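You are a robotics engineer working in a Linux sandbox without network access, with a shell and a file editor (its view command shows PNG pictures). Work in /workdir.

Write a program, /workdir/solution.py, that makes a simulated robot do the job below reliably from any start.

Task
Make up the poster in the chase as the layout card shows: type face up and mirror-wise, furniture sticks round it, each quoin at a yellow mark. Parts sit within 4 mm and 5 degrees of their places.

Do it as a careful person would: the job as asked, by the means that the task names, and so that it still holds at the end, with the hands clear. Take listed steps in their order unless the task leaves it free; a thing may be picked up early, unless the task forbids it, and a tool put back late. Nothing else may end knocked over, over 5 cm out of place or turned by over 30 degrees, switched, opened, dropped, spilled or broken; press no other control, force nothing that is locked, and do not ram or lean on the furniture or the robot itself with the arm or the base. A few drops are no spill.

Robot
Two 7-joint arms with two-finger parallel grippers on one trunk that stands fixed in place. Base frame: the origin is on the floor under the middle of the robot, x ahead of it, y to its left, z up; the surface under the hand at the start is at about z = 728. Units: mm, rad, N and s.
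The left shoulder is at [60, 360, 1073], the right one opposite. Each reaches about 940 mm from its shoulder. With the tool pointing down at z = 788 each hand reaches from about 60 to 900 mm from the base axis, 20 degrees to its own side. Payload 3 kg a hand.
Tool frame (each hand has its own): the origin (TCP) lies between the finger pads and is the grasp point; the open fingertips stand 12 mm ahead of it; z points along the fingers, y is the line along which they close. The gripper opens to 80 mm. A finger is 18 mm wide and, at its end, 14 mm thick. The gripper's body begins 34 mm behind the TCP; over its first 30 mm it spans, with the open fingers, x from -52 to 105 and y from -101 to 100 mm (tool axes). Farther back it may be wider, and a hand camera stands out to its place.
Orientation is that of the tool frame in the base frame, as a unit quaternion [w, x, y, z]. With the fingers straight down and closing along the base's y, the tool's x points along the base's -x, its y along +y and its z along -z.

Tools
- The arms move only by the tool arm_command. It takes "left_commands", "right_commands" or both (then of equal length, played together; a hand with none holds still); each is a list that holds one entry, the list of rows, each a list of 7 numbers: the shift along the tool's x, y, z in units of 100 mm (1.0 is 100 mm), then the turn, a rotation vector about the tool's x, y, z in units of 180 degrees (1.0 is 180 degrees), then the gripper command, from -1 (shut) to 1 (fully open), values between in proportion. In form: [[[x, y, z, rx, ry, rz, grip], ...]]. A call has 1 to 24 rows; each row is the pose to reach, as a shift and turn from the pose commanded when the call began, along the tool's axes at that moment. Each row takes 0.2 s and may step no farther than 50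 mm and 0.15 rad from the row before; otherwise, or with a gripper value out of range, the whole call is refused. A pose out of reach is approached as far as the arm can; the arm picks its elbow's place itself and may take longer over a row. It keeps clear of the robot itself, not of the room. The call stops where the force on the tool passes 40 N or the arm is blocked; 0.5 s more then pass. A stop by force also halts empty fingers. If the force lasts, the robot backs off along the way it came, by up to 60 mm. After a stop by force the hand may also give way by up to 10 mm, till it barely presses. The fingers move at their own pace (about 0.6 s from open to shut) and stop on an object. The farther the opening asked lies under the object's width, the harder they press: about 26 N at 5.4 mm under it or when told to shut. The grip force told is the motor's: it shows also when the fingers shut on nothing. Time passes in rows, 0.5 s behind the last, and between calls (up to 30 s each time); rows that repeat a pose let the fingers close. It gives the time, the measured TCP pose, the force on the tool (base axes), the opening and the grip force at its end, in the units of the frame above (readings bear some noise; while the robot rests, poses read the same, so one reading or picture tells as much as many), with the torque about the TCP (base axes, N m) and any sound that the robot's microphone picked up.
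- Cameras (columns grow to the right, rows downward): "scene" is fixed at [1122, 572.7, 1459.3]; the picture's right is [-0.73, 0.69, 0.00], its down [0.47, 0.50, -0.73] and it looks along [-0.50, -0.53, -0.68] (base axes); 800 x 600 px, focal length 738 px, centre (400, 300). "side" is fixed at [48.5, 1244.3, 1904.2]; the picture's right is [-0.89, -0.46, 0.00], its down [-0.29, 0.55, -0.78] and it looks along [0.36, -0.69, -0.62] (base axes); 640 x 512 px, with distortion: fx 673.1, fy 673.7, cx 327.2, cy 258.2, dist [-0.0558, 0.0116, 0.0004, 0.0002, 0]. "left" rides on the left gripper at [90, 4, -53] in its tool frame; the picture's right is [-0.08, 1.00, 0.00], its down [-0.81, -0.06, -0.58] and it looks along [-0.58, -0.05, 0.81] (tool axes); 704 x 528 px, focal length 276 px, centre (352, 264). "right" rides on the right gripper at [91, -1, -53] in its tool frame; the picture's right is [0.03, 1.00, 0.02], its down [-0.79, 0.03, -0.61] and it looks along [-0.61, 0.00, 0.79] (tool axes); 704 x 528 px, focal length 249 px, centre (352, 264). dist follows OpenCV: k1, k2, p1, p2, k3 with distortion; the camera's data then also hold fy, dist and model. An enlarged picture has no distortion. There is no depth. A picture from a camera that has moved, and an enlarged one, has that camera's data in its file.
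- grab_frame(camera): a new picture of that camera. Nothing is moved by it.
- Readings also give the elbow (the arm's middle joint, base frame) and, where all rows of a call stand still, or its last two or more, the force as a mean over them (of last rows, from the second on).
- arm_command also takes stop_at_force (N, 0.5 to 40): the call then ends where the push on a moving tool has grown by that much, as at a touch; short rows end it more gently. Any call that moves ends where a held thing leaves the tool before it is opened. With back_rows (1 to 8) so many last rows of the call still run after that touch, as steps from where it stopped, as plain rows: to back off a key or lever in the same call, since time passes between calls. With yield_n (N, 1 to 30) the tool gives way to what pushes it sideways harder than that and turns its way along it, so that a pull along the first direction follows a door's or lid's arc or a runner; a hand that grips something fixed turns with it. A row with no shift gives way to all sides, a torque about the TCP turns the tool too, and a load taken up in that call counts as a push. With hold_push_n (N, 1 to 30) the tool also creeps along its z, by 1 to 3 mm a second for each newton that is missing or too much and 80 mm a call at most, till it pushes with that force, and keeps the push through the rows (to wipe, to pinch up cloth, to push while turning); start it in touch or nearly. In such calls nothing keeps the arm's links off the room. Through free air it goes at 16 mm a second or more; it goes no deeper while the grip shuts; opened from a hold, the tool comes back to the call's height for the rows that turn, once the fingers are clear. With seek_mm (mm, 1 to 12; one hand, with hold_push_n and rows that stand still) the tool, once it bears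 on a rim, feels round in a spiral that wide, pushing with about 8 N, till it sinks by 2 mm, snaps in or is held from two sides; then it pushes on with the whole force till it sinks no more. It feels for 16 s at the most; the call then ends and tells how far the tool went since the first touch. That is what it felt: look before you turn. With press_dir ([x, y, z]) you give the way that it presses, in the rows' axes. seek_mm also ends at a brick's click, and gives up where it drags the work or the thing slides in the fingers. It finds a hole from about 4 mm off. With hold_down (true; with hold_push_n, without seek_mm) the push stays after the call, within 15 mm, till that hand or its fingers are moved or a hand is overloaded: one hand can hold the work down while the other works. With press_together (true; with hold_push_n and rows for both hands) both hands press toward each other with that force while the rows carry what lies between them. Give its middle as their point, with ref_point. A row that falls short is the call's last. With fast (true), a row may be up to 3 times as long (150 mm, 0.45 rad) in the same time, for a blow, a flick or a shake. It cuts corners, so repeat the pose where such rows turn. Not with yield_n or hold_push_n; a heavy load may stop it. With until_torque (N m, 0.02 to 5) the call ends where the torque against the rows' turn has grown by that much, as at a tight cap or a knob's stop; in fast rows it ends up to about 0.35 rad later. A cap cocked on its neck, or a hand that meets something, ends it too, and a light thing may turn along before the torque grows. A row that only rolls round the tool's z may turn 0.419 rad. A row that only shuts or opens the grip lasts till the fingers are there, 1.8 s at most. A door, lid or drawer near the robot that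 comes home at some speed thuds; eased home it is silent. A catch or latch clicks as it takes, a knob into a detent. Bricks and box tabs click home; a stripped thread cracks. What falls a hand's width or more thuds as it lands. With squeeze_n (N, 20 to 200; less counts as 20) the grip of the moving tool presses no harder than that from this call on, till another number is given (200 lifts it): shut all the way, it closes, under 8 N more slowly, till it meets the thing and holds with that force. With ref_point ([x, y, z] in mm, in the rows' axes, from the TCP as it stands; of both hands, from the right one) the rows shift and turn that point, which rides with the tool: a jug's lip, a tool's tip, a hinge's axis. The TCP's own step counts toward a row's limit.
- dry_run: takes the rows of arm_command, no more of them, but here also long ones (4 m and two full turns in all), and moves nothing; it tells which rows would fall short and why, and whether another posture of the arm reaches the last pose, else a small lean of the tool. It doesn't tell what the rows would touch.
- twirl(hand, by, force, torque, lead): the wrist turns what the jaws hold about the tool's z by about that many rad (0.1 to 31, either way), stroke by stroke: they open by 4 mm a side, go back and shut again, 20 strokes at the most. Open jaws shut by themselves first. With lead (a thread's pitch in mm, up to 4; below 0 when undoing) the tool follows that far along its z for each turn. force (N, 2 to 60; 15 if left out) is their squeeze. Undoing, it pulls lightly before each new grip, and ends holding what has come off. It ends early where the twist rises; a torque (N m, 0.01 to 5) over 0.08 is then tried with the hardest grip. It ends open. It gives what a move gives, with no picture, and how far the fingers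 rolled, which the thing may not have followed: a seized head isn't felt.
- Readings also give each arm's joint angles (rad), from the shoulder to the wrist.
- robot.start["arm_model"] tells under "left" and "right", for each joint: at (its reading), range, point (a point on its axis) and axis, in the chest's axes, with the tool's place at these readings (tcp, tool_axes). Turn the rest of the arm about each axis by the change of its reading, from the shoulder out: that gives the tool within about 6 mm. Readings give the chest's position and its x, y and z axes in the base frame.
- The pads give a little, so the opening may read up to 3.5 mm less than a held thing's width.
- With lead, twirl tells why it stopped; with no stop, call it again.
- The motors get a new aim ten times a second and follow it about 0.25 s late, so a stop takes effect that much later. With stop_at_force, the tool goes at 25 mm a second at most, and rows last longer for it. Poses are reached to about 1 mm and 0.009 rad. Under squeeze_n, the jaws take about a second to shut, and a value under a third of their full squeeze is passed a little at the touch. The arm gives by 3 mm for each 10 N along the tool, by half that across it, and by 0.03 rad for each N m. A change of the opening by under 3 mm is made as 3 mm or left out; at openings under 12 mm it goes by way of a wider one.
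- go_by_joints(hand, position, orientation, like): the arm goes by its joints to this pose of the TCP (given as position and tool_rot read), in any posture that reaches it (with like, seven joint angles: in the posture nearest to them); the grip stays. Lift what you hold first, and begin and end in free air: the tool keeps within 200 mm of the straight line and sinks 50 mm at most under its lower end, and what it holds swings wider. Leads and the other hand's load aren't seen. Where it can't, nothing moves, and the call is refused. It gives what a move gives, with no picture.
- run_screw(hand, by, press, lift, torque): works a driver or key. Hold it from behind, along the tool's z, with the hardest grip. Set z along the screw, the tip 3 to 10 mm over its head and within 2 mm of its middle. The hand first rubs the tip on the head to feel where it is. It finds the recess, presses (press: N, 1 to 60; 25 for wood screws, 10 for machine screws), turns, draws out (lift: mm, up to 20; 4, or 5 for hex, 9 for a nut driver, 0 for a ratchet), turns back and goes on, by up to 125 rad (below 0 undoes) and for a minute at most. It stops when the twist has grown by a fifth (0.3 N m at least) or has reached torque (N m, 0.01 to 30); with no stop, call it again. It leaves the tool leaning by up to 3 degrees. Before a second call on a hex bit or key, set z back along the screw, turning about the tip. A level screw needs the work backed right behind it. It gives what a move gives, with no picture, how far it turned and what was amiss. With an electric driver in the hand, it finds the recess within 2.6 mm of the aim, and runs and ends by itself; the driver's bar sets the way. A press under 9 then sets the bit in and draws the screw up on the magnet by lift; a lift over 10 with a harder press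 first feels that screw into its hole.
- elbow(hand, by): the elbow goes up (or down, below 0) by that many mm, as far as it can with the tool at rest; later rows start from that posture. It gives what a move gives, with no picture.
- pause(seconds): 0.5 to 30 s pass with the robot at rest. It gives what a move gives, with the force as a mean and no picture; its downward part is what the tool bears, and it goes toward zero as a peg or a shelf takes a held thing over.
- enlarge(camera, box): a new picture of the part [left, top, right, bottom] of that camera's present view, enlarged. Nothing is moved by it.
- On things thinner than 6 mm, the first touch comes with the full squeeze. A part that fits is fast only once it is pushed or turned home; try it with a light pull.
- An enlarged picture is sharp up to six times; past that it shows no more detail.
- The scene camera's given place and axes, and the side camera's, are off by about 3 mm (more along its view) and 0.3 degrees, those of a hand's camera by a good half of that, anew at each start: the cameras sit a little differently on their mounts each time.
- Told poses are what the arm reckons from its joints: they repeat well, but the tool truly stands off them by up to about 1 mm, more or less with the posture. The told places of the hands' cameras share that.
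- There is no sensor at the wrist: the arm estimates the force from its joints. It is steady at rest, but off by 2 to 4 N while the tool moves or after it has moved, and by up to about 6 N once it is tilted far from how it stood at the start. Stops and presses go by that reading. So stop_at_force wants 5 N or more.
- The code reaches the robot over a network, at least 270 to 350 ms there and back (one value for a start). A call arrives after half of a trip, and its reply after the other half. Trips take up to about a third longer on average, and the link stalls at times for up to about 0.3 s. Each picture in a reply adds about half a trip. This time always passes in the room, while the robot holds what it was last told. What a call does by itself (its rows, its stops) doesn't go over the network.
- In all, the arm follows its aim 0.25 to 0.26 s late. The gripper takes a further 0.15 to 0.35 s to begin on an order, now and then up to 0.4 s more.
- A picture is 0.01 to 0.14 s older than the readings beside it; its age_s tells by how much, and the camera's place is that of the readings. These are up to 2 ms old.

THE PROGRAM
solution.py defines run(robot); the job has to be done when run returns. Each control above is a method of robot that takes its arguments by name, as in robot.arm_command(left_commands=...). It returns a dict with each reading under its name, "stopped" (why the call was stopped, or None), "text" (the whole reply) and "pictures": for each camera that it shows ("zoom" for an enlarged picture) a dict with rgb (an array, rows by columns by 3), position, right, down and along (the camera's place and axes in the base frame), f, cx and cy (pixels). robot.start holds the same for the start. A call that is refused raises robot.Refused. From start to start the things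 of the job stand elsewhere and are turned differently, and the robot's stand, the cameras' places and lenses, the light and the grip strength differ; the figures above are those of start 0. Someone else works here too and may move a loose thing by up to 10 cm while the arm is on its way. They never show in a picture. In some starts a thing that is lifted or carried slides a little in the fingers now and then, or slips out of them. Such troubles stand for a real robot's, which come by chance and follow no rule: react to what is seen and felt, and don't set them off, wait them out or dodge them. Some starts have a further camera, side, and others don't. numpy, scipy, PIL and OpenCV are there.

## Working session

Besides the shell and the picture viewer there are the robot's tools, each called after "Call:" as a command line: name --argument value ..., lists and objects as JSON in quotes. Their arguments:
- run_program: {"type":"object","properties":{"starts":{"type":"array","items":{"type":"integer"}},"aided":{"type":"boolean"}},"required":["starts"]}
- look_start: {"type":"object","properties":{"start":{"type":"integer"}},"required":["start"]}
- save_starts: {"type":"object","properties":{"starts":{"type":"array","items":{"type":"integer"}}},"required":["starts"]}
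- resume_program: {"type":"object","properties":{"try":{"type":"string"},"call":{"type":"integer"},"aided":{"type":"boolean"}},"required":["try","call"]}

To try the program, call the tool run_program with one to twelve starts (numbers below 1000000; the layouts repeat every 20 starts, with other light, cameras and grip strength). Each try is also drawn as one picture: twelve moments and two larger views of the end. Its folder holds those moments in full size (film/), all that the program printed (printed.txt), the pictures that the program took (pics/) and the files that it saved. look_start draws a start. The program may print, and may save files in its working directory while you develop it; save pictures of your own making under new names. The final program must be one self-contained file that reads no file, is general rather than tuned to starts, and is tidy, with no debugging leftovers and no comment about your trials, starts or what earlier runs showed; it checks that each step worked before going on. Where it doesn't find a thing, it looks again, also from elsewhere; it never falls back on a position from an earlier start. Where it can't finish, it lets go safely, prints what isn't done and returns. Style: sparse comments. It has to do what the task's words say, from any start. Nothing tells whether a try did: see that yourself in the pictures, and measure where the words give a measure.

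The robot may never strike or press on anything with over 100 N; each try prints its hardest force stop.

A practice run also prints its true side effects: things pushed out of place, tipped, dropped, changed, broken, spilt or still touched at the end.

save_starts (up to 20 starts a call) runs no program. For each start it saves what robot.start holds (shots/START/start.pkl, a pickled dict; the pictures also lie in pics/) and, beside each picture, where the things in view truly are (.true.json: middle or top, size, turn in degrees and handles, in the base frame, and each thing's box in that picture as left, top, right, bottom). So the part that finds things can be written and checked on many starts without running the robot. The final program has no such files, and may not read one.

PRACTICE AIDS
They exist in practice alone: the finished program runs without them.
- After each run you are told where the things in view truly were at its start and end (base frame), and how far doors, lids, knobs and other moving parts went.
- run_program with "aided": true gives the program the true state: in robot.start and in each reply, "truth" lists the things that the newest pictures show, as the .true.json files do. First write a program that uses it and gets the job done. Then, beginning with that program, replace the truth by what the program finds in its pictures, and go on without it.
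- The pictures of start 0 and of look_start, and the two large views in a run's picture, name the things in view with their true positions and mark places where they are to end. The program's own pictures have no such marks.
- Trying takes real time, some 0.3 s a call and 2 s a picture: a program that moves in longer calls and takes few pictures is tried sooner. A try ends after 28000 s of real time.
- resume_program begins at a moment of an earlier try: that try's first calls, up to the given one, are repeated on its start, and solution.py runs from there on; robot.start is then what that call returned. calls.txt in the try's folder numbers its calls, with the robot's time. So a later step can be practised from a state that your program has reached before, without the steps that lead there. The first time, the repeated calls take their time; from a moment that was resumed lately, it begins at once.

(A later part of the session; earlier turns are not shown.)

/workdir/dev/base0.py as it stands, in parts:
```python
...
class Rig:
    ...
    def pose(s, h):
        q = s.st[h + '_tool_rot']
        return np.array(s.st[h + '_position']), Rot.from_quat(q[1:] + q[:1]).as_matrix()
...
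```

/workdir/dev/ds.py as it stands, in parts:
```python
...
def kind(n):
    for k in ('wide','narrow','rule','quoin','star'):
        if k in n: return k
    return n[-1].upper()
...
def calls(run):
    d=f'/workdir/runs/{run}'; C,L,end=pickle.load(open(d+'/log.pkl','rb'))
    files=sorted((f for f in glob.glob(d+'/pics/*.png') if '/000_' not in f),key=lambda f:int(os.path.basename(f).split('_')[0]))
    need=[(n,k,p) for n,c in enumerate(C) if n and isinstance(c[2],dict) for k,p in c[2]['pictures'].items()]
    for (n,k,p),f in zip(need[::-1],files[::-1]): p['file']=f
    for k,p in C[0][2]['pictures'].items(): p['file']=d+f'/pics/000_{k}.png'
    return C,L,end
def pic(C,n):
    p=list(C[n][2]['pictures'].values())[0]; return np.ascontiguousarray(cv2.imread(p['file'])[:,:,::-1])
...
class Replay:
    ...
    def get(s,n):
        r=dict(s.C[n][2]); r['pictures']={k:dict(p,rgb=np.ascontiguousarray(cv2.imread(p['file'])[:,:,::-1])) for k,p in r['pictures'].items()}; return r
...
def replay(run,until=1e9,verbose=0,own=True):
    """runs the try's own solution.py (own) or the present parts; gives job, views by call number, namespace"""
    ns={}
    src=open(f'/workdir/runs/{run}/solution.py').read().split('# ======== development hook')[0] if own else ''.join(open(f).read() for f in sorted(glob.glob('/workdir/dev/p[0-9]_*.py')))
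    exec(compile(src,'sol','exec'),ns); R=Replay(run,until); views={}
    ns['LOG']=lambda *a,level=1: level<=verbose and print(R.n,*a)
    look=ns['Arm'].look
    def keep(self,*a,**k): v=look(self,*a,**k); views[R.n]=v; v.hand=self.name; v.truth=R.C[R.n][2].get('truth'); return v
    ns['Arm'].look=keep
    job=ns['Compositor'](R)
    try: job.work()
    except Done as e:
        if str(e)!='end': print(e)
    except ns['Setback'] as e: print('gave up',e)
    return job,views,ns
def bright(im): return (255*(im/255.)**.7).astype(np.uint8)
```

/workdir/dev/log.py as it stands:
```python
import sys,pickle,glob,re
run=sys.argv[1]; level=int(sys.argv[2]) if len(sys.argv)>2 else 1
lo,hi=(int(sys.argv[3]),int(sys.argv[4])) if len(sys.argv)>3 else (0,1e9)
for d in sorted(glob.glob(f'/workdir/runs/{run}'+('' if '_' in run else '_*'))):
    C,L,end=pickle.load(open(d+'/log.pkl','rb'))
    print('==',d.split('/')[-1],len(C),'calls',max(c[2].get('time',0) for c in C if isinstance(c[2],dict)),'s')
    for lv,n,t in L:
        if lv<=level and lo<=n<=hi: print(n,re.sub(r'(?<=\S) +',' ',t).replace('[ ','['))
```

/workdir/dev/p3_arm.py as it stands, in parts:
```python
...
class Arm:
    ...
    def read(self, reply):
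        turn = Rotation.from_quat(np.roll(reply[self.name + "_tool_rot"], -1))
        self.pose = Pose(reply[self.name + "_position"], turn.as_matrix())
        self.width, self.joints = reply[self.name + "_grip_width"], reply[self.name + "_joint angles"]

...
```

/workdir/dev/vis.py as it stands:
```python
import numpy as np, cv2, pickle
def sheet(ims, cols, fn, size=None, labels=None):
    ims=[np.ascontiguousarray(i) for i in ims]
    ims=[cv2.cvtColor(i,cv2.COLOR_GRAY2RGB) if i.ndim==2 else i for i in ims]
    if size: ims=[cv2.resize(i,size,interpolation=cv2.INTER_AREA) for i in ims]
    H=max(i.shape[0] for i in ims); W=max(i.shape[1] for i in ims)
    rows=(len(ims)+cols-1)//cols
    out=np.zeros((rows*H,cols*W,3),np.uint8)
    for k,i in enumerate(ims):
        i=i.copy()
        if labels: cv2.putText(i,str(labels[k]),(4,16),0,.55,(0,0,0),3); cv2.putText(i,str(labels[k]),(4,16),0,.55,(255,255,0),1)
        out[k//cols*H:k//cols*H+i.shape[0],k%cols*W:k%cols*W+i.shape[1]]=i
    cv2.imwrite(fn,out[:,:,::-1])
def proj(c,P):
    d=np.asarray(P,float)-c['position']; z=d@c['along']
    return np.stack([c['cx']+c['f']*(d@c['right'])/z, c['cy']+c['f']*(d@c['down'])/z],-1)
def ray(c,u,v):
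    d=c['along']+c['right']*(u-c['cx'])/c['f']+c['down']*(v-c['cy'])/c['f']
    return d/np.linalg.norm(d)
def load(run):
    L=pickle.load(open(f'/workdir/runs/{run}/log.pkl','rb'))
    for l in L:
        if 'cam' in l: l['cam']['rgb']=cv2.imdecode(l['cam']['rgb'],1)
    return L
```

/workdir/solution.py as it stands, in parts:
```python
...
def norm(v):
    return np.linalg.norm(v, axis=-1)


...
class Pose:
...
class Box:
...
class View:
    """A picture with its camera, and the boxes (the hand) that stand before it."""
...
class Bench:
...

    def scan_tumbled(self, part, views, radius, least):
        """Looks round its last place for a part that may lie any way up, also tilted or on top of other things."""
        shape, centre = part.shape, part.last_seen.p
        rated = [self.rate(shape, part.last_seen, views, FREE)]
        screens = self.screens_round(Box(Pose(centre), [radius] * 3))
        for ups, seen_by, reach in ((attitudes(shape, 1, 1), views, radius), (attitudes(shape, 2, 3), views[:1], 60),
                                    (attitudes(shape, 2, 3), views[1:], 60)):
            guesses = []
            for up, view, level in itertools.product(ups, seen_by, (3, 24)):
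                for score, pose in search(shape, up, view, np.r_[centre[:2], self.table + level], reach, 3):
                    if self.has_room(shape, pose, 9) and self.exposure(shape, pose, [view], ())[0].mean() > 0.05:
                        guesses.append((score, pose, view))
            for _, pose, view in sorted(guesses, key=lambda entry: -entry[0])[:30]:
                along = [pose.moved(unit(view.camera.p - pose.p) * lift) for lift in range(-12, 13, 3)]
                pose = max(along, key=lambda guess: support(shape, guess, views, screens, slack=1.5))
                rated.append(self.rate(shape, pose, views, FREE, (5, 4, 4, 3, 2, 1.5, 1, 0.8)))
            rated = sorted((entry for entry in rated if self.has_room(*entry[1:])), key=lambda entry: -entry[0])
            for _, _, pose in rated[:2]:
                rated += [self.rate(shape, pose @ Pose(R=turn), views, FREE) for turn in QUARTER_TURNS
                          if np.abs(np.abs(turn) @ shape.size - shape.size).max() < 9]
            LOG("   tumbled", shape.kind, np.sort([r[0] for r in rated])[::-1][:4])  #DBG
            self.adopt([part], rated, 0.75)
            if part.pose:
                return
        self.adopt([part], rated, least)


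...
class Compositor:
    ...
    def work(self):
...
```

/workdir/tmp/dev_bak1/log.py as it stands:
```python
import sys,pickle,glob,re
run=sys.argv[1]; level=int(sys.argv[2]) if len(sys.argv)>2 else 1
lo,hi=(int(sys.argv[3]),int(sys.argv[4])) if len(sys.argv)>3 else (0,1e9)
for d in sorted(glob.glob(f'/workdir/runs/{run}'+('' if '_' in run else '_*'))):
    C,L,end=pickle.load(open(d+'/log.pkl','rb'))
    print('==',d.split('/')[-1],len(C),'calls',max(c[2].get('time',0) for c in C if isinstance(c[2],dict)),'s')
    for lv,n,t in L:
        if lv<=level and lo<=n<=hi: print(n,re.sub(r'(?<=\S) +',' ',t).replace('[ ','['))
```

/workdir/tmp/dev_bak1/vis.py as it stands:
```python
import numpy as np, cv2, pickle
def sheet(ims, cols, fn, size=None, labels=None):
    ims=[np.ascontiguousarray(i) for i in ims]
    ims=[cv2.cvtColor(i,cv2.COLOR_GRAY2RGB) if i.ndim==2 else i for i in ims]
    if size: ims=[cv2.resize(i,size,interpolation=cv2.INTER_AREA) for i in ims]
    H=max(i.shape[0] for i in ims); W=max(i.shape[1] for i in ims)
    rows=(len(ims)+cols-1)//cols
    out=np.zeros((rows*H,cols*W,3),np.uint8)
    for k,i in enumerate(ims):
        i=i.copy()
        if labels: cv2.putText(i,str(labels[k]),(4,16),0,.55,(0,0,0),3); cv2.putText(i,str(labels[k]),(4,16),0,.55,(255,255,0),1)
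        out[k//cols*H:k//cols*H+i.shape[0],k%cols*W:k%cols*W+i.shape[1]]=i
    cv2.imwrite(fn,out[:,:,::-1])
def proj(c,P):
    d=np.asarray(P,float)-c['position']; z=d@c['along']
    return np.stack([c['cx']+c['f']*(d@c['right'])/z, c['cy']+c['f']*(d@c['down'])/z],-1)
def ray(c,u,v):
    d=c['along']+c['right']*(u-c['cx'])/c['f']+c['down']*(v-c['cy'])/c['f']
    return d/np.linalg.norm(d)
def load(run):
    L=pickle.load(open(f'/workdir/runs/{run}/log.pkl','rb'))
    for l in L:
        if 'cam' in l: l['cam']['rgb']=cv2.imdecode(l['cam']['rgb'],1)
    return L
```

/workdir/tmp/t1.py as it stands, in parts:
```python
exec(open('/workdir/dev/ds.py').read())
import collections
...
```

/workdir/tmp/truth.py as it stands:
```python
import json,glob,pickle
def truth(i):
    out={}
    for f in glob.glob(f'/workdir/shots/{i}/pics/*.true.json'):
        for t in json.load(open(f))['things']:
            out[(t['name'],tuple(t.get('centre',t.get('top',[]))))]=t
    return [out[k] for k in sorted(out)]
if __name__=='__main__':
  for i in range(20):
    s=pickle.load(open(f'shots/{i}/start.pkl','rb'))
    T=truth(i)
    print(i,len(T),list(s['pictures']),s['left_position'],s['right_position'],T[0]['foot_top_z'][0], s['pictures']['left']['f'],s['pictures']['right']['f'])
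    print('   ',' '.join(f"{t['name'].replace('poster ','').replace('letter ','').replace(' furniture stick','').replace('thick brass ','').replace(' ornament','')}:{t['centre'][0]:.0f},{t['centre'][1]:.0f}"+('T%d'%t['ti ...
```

```bash
cd /workdir && python3 dev/log.py 009_start4 3 112 147| cut -c1-130;  python3 dev/log.py 009_start1 3 391 410| cut -c1-130; cat > tmp/a2.py <<'EOF'
exec(open('dev/ds.py').read())
ims=[];lab=[]
for a in sys.argv[1:]:
    run,ns=a.split(':'); C,L,e=calls(run)
    for n in ns.split(','):
        n=int(n)
        while not (isinstance(C[n][2],dict) and C[n][2]['pictures']): n+=1
        ims.append(bright(pic(C,n))); lab.append(f'{run}:{n}')
sheet(ims,2 if len(ims)<5 else 3,'tmp/a.png',size=(640,480) if len(ims)<5 else (520,390),labels=lab)
EOF
python3 tmp/a2.py 009_start4:59,122,128,144 009_start1:399,409
```

```text
== 009_start4 1061 calls 2503.2 s
116    chase [0.1 0.08 0. ] 0.88
116    refresh wide [0.86 0.86] 0.72 [0.32 -0.73 -0.08]
116    refresh T [0.87 0.87] 0.68 [0.49 -0.29 -0.09]
116    refresh N [0.92 0.93] 0.82 [-0.58 0.28 -0.38]
116    refresh wide [0.88 0.88] 0.66 [0.17 0.08 -0.11]
116    set sort N [0.26 -0.48 0.55] 0.008
116 CHORE fill ['sort I'] 1
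116 sort I left cost 9.3 [0. 0. 16.35] [579. 200. 749.]
118    refresh I [0.94 0.95] 0.00 [-0.41 -0.1 -0.34]
122    gripped -1.0 [0.2 -0.19 -0.64]
125    hold 0.93 1 [-0.5 0.25 -1.14] [-0.18 -2.83 0.12]
125    chase [-0.38 -0.42 -0.55] 0.85
125    entry [2.5 -2. -0. ] gap 2.1 height 9.9
134    chase [0.23 0.55 0.5 ] 0.86
134    refresh wide [0.79 0.79] 0.57 [-0.11 0.07 0.12]
134    refresh T [0.86 0.86] 0.64 [-0.24 0.32 0.04]
134    refresh N [0.88 0.89] 0.79 [0.34 0.08 -0.09]
134    refresh I [0.44 0.61] 0.00 [-0.75 2.08 -0.13]
134    refresh wide [0.92 0.85] 0.66 [0.13 0. -0.19]
134    set sort I [-1.64 0.22 0.01] 0.033
134 CHORE fill ['sort R'] 1
134 sort R left cost 17.5 [0. 0. 16.35] [671. 239. 749.]
136    refresh R [0.95 0.95] 0.74 [0.1 0.18 -0.05]
140    gripped -1.0 [-0.67 0.2 -0.03]
144    hold 0.88 5 [-0.04 0.03 0.15] [-0.33 0.96 0.37]
144    chase [-0.53 0.05 -0.4 ] 0.87
144    entry [1. -2. 0.] gap 2.0 height 8.8
147    play left the force on the tool changed by as much as [0.25 -0.94 7.69] [-0. -0. 0.]
147    caught 0 [0.31 -0.95 7.69]
== 009_start1 1009 calls 2689.9 s
391    chase [0.07 -0.06 0.09] 0.91
391    refresh T [0.32 0.84] 0.67 [-2.56 -1.68 0.38]
391    refresh N [0.92 0.92] 0.79 [0. 0.17 0.04]
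391    refresh I [0.87 0.88] 0.00 [-0.05 0.09 -0.03]
391    refresh star [0.87 0.87] 0.38 [-0.08 0.02 -0.16]
391    refresh E [0.9 0.9] 0.66 [0.21 0.54 0.36]
391    refresh L [0.86 0.86] 0.62 [0.13 0.34 0.22]
391    refresh wide [0.91 0.91] 0.68 [-0.05 0.09 -0.04]
391 CHORE fill ['sort S'] 2
391 sort S left cost 16.0 [0. 0. 16.35] [511. 252. 736.]
393    refresh S [0.93 0.93] 0.83 [-0.09 -0.63 0.12]
397    gripped -1.1000000000000014 [0.01 0.35 0.08]
400    hold 0.92 1 [-0.49 0.05 -0.25] [0.41 -0.86 -0.41]
400    chase [0.09 0.49 -0.23] 0.89
400    entry [3.25 -2.25 -0.01] gap 2.0 height 9.2
409    chase [-0.04 -0.09 -0.3 ] 0.84
409    refresh rule [0.9 0.89] 0.70 [-0.21 -0.06 0.01]
409    refresh I [0.91 0.91] 0.00 [-0.22 0.05 0.22]
409    refresh R [0.93 0.93] 0.76 [0.18 0.02 0.23]
409    refresh P [0.91 0.91] 0.61 [0.28 -0.09 0.1 ]
409    refresh E [0.49 0.92] 0.61 [-0.5 -1.96 0.02]
409    refresh L [0.51 0.85] 0.61 [-0.38 -1.48 0.18]
409    refresh A [0.91 0.91] 0.41 [-0.11 0.45 -0.16]
409    refresh S [0.53 0.55] 0.56 [-0.53 -1.04 0.17]
409    set sort S [1.49 -0.86 0.23] 3.108
409 CHORE fill ['sort S'] 3
```

View /workdir/tmp/a.png

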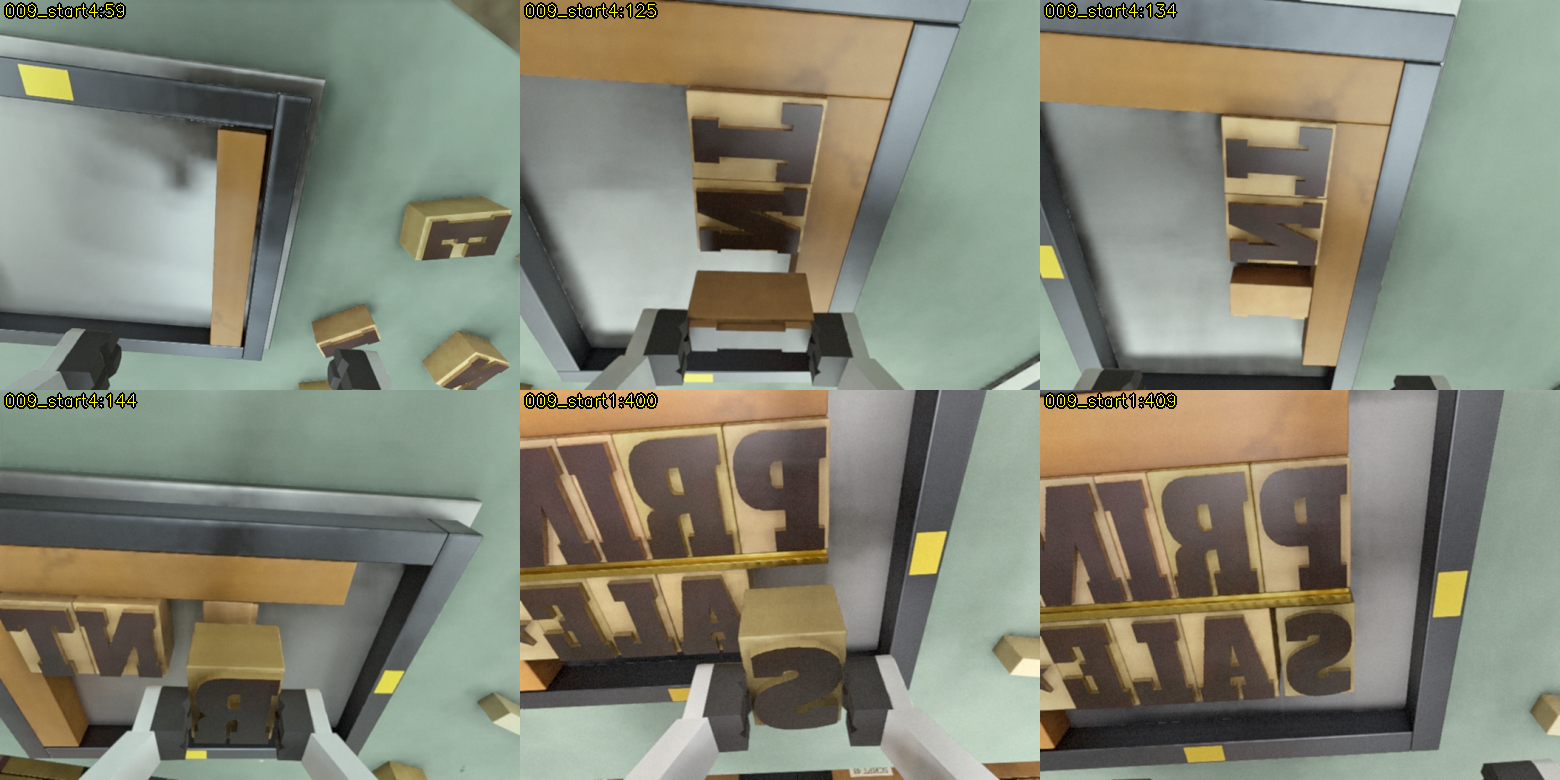

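```bash
cd /workdir && cat > tmp/a3.py <<'EOF'
exec(open('dev/ds.py').read())
ims=[]
for run,n,k,box in (('009_start4',59,'wide',(230,130,430,500)),('009_start1',409,'letter s',(230,230,480,470))):
    C,L,e=calls(run)
    for m in range(n-10,n+30):
        if C[m][2]['pictures']:
            for t in C[m][2]['truth']:
                if k in t['name']: print(m,C[m][2]['time'],{a:b for a,b in t.items() if a in('centre','yaw','tilt','size')})
    im=bright(pic(C,n))[box[1]:box[3],box[0]:box[2]]; ims.append(cv2.resize(im,None,fx=2.5,fy=2.5,interpolation=cv2.INTER_CUBIC))
print(C[n][2]['truth'][0])
sheet(ims,2,'tmp/a.png')
EOF
python3 tmp/a3.py;  python3 dev/log.py 009_start4 3 48 80| cut -c1-130
```

```text
== 009_start4 1061 calls 2503.2 s
48    gripped -0.3000000000000007 [0.32 0.09 0.21]
51    hold 0.94 1 [0.42 -0.34 -0.55] [-0.07 -0.32 -0.02]
51    chase [-0.04 0.7 0.99] 0.83
51    entry [1.75 -0. -0. ] gap 1.5 height 10.6
59    chase [0.12 0.09 -0.04] 0.90
59    refresh wide [0.53 0.45] 0.00 [-0.2 0.22 0.42]
59    set left stick [-0.12 -0.01 0.82] 0.009
59 CHORE fill ['head stick'] 1
59 head stick right cost 17.8 [0. 0. 11.2] [757. -233. 745.]
61    refresh wide [0.93 0.93] 0.72 [-1.24 0.32 0.14]
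61    refresh narrow [0.43 0.94] 0.90 [-2.14 0.62 -0.05]
65    gripped -0.3000000000000007 [-0.63 -0.05 -0.08]
69    hold 0.92 1 [0.14 -0.43 0.31] [-0.25 -0.19 0.64]
69    chase [-0.19 0.3 0.43] 0.88
69    entry [2. -2. 0.] gap 2.0 height 9.7
78    chase [0.19 -0.3 -0.17] 0.85
78    refresh wide [0.35 0.82] 0.70 [-1.33 -0.35 0.36]
78    set head stick [0.89 -1.18 0.27] 0.008
78 CHORE fill ['sort T'] 1
78 sort T right cost 22.6 [10.42 0. 16.11] [796. 23. 748.]
80    refresh T [0.64 0.95] 0.73 [0.47 0.83 1.12]Traceback (most recent call last):
  File "/workdir/tmp/a3.py", line 8, in <module>
    if k in t['name']: print(m,C[m][2]['time'],{a:b for a,b in t.items() if a in('centre','yaw','tilt','size')})
                               ~~~~~~~^^^^^^^^
KeyError: 'time'
```

View /workdir/tmp/a.png

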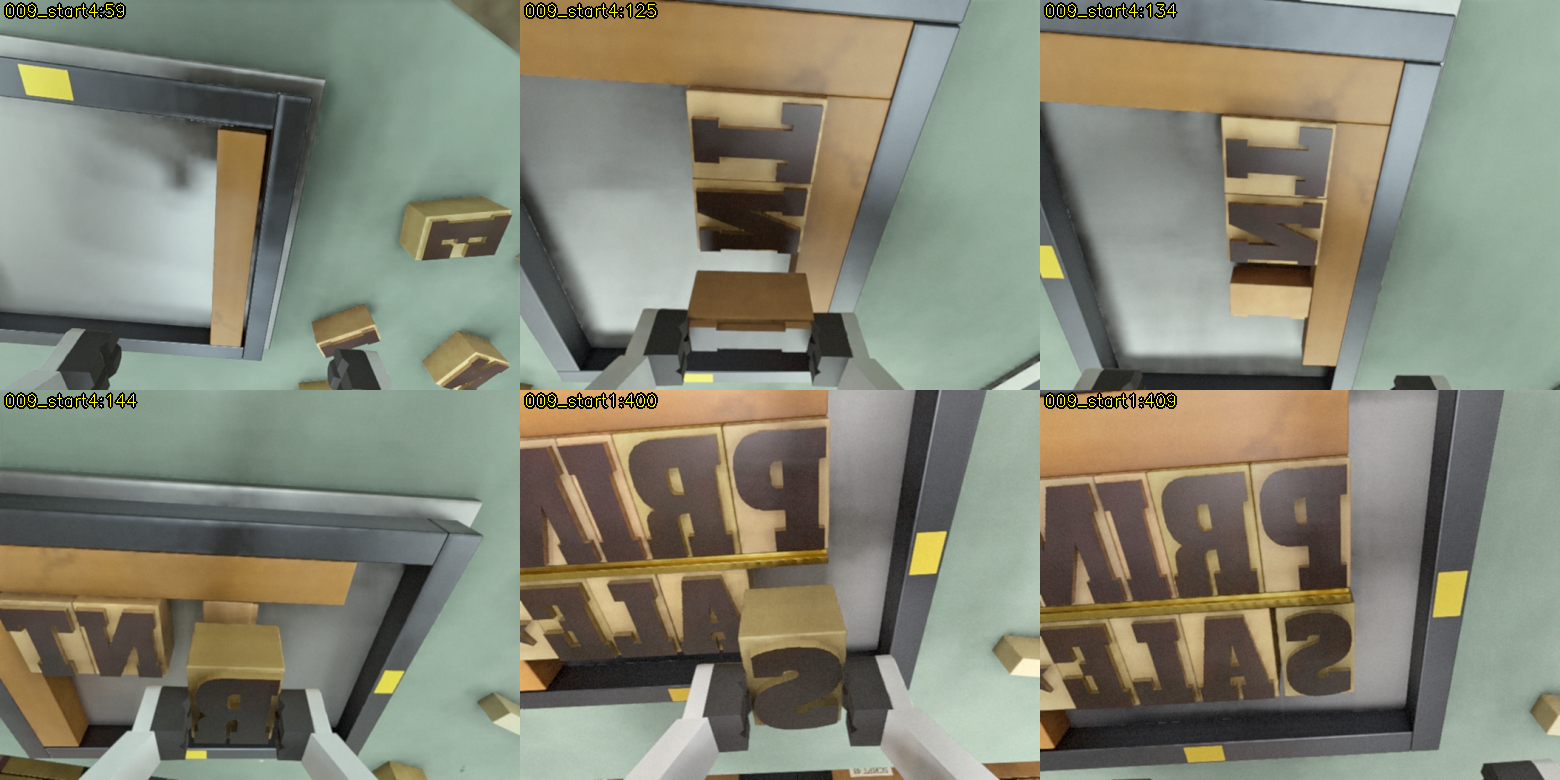

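```bash
cd /workdir && sed -i "s/C\[m\]\[2\]\['time'\],//" tmp/a3.py && python3 tmp/a3.py
```

```text
51 {'centre': [755.0, -234.0, 744.0], 'size': [139.0, 21.0, 16.0], 'yaw': -92.0, 'tilt': 0}
51 {'centre': [555.0, 102.0, 776.0], 'size': [139.0, 21.0, 16.0], 'yaw': 21.0, 'tilt': 0}
59 {'centre': [755.0, -234.0, 744.0], 'size': [139.0, 21.0, 16.0], 'yaw': -92.0, 'tilt': 0}
59 {'centre': [556.0, 100.0, 750.0], 'size': [139.0, 21.0, 16.0], 'yaw': 21.0, 'tilt': 0}
61 {'centre': [755.0, -234.0, 744.0], 'size': [139.0, 21.0, 16.0], 'yaw': -92.0, 'tilt': 0}
61 {'centre': [556.0, 100.0, 750.0], 'size': [139.0, 21.0, 16.0], 'yaw': 21.0, 'tilt': 0}
69 {'centre': [639.0, 49.0, 774.0], 'size': [139.0, 21.0, 16.0], 'yaw': 110.0, 'tilt': 0}
69 {'centre': [556.0, 100.0, 750.0], 'size': [139.0, 21.0, 16.0], 'yaw': 21.0, 'tilt': 0}
78 {'centre': [638.0, 48.0, 750.0], 'size': [139.0, 21.0, 16.0], 'yaw': 111.0, 'tilt': 0}
78 {'centre': [555.0, 103.0, 750.0], 'size': [139.0, 21.0, 16.0], 'yaw': 21.0, 'tilt': 0}
80 {'centre': [638.0, 48.0, 750.0], 'size': [139.0, 21.0, 16.0], 'yaw': 111.0, 'tilt': 0}
80 {'centre': [555.0, 103.0, 750.0], 'size': [139.0, 21.0, 16.0], 'yaw': 21.0, 'tilt': 0}
87 {'centre': [638.0, 48.0, 750.0], 'size': [139.0, 21.0, 16.0], 'yaw': 111.0, 'tilt': 0}
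87 {'centre': [555.0, 103.0, 750.0], 'size': [139.0, 21.0, 16.0], 'yaw': 21.0, 'tilt': 0}
400 {'centre': [553.0, -52.0, 773.0], 'size': [29.0, 42.0, 23.0], 'yaw': -93.0, 'tilt': 1}
409 {'centre': [553.0, -54.0, 741.0], 'size': [29.0, 42.0, 23.0], 'yaw': -92.0, 'tilt': 0}
418 {'centre': [550.0, -53.0, 741.0], 'size': [29.0, 42.0, 23.0], 'yaw': -93.0, 'tilt': 0}
420 {'centre': [550.0, -53.0, 741.0], 'size': [29.0, 42.0, 23.0], 'yaw': -93.0, 'tilt': 0}
427 {'centre': [550.0, -53.0, 741.0], 'size': [29.0, 42.0, 23.0], 'yaw': -93.0, 'tilt': 0}
435 {'centre': [553.0, -53.0, 741.0], 'size': [29.0, 42.0, 23.0], 'yaw': -92.0, 'tilt': 0}
438 {'centre': [553.0, -53.0, 741.0], 'size': [29.0, 42.0, 23.0], 'yaw': -92.0, 'tilt': 0}
{'name': 'wide furniture stick', 'centre': [580.0, 82.0, 737.0], 'size': [139.0, 21.0, 16.0], 'yaw': -2.0, 'tilt': 0, 'foot_top_z': [729.0, 745.0]}
```

View /workdir/tmp/a.png

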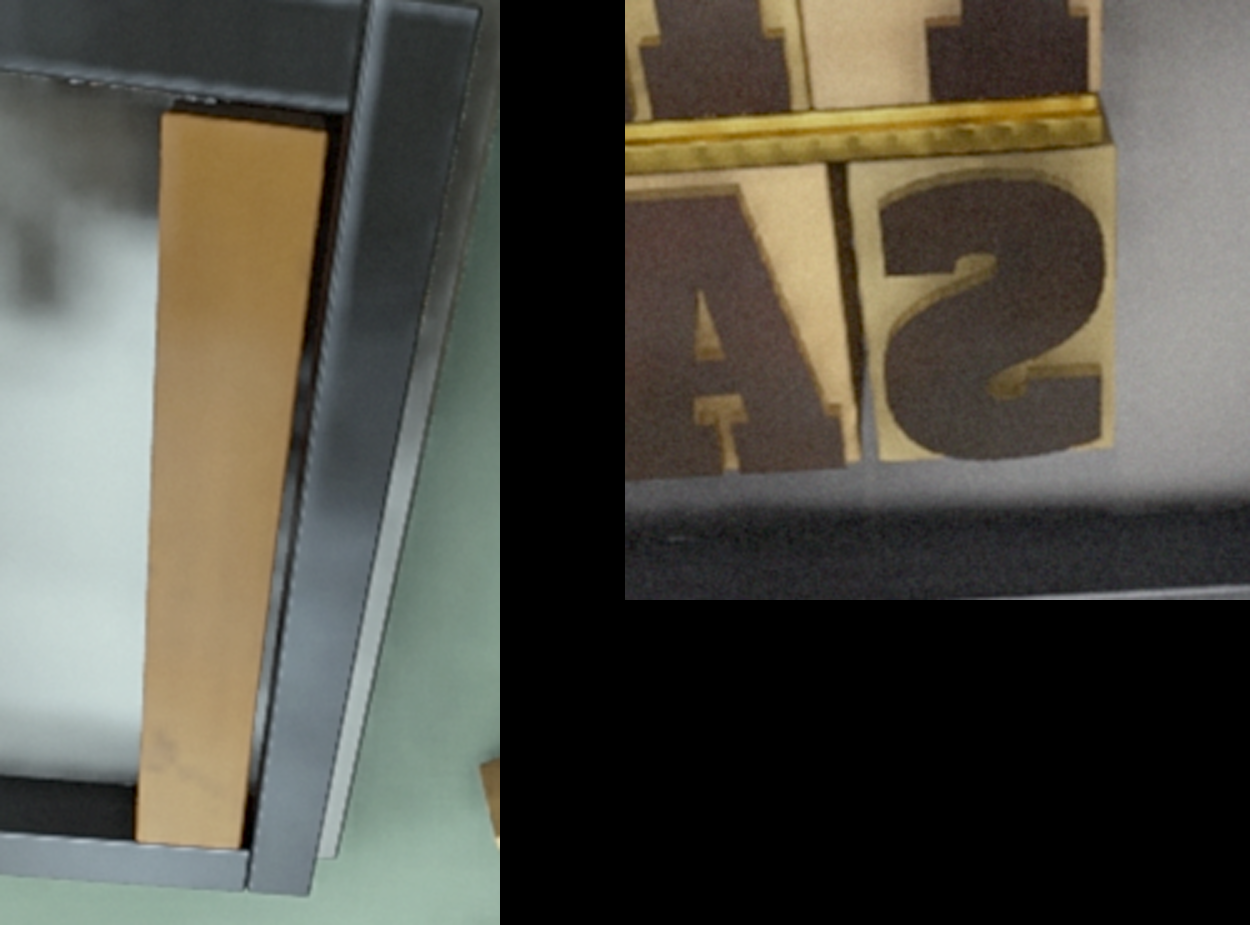

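```bash
cd /workdir && cat > dev/collect.py <<'EOF'
exec(open('/workdir/dev/ds.py').read())
def P(p): return p and (p.p.copy(),p.R.copy())
for a in sys.argv[1:]:
    run,until=a.split(':'); out=[]
    ns={}; exec(compile(open(f'/workdir/runs/{run}/solution.py').read().split('# ======== development hook')[0],'sol','exec'),ns)
    R=Replay(run,int(until)); ns['LOG']=lambda *a,level=1: None; ns['print']=lambda *a: None
    look=ns['Arm'].look
    def keep(self,*a,**k):
        v=look(self,*a,**k); c=R.C[R.n][2]
        v.meta=dict(n=R.n,file=c['pictures']['zoom']['file'],camera=P(v.camera),f=v.f,centre=v.centre,screens=[(P(b.pose),b.half) for b in v.screens],grey=v.grey,truth=c.get('truth')); return v
    ns['Arm'].look=keep
    def wrap_(name):
        f=getattr(ns['Bench'],name)
        def g(b,*a):
            d=dict(what=name,run=run,n=R.n,chase=P(b.chase),card=P(b.card),table=b.table,ground=b.ground,parts=[(P(p.pose),P(p.last_seen)) for p in b.parts])
            if name=='refresh': d.update(views=[v.meta for v in a[0]],centre=a[1],radius=a[2])
            else: d.update(views=[v.meta for v in a[1]],part=b.parts.index(a[0]))
            out.append(d); return f(b,*a)
        setattr(ns['Bench'],name,g)
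    wrap_('refresh'); wrap_('scan_tumbled')
    try: ns['Compositor'](R).work()
    except Done as e: print(run,e,len(out))
    pickle.dump(out,open(f'/workdir/tmp/set_{run}.pkl','wb'))
EOF
cat >> dev/ds.py <<'EOF'
def cases(pattern='*',what=None):
    for f in sorted(glob.glob(f'/workdir/tmp/set_{pattern}.pkl')):
        for d in pickle.load(open(f,'rb')):
            if what in (None,d['what']): yield d
def restore(d):
    Q=lambda p: p and Pose(*p)
    b=Bench(); b.chase,b.card,b.table,b.ground=Q(d['chase']),Q(d['card']),d['table'],d['ground']
    for p,(a,l) in zip(b.parts,d['parts']): p.pose,p.last_seen=Q(a),Q(l)
    views=[View(np.ascontiguousarray(cv2.imread(m['file'])[:,:,::-1]),Q(m['camera']),m['f'],m['centre'],[Box(Q(p),h) for p,h in m['screens']],m['grey']) for m in d['views']]
    return b,views,sum((m['truth'] or [] for m in d['views']),[])
def err(part,T):
    ts=[t for t in T if kind(t['name'])==part.shape.kind]
    if not ts or not part.pose: return None
    t=min(ts,key=lambda t:norm(np.array(t['centre'])-part.pose.p)); e=part.pose.p-t['centre']
    if part.shape.kind=='quoin' and norm(e)>30: return None
    yaw=np.degrees(np.arctan2(part.pose.R[1,0],part.pose.R[0,0]))-t['yaw']; m=180 if len(part.shape.symmetries)>1 else 360
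    return e,(yaw+m/2)%m-m/2,t['tilt'],np.degrees(np.arccos(np.clip(part.pose.R[2,2],-1,1)))
EOF
export OMP_NUM_THREADS=1 OPENBLAS_NUM_THREADS=1
(python3 dev/collect.py 009_start0:560 009_start1:520 & python3 dev/collect.py 009_start3:560 009_start4:600; wait) 2>&1 | grep -v Warn | tail
```

```text
  ret = ret.dtype.type(ret / rcount)
  ret = ret.dtype.type(ret / rcount)
009_start3 end 65
009_start4 end 67
009_start0 end 68
009_start1 end 63
```

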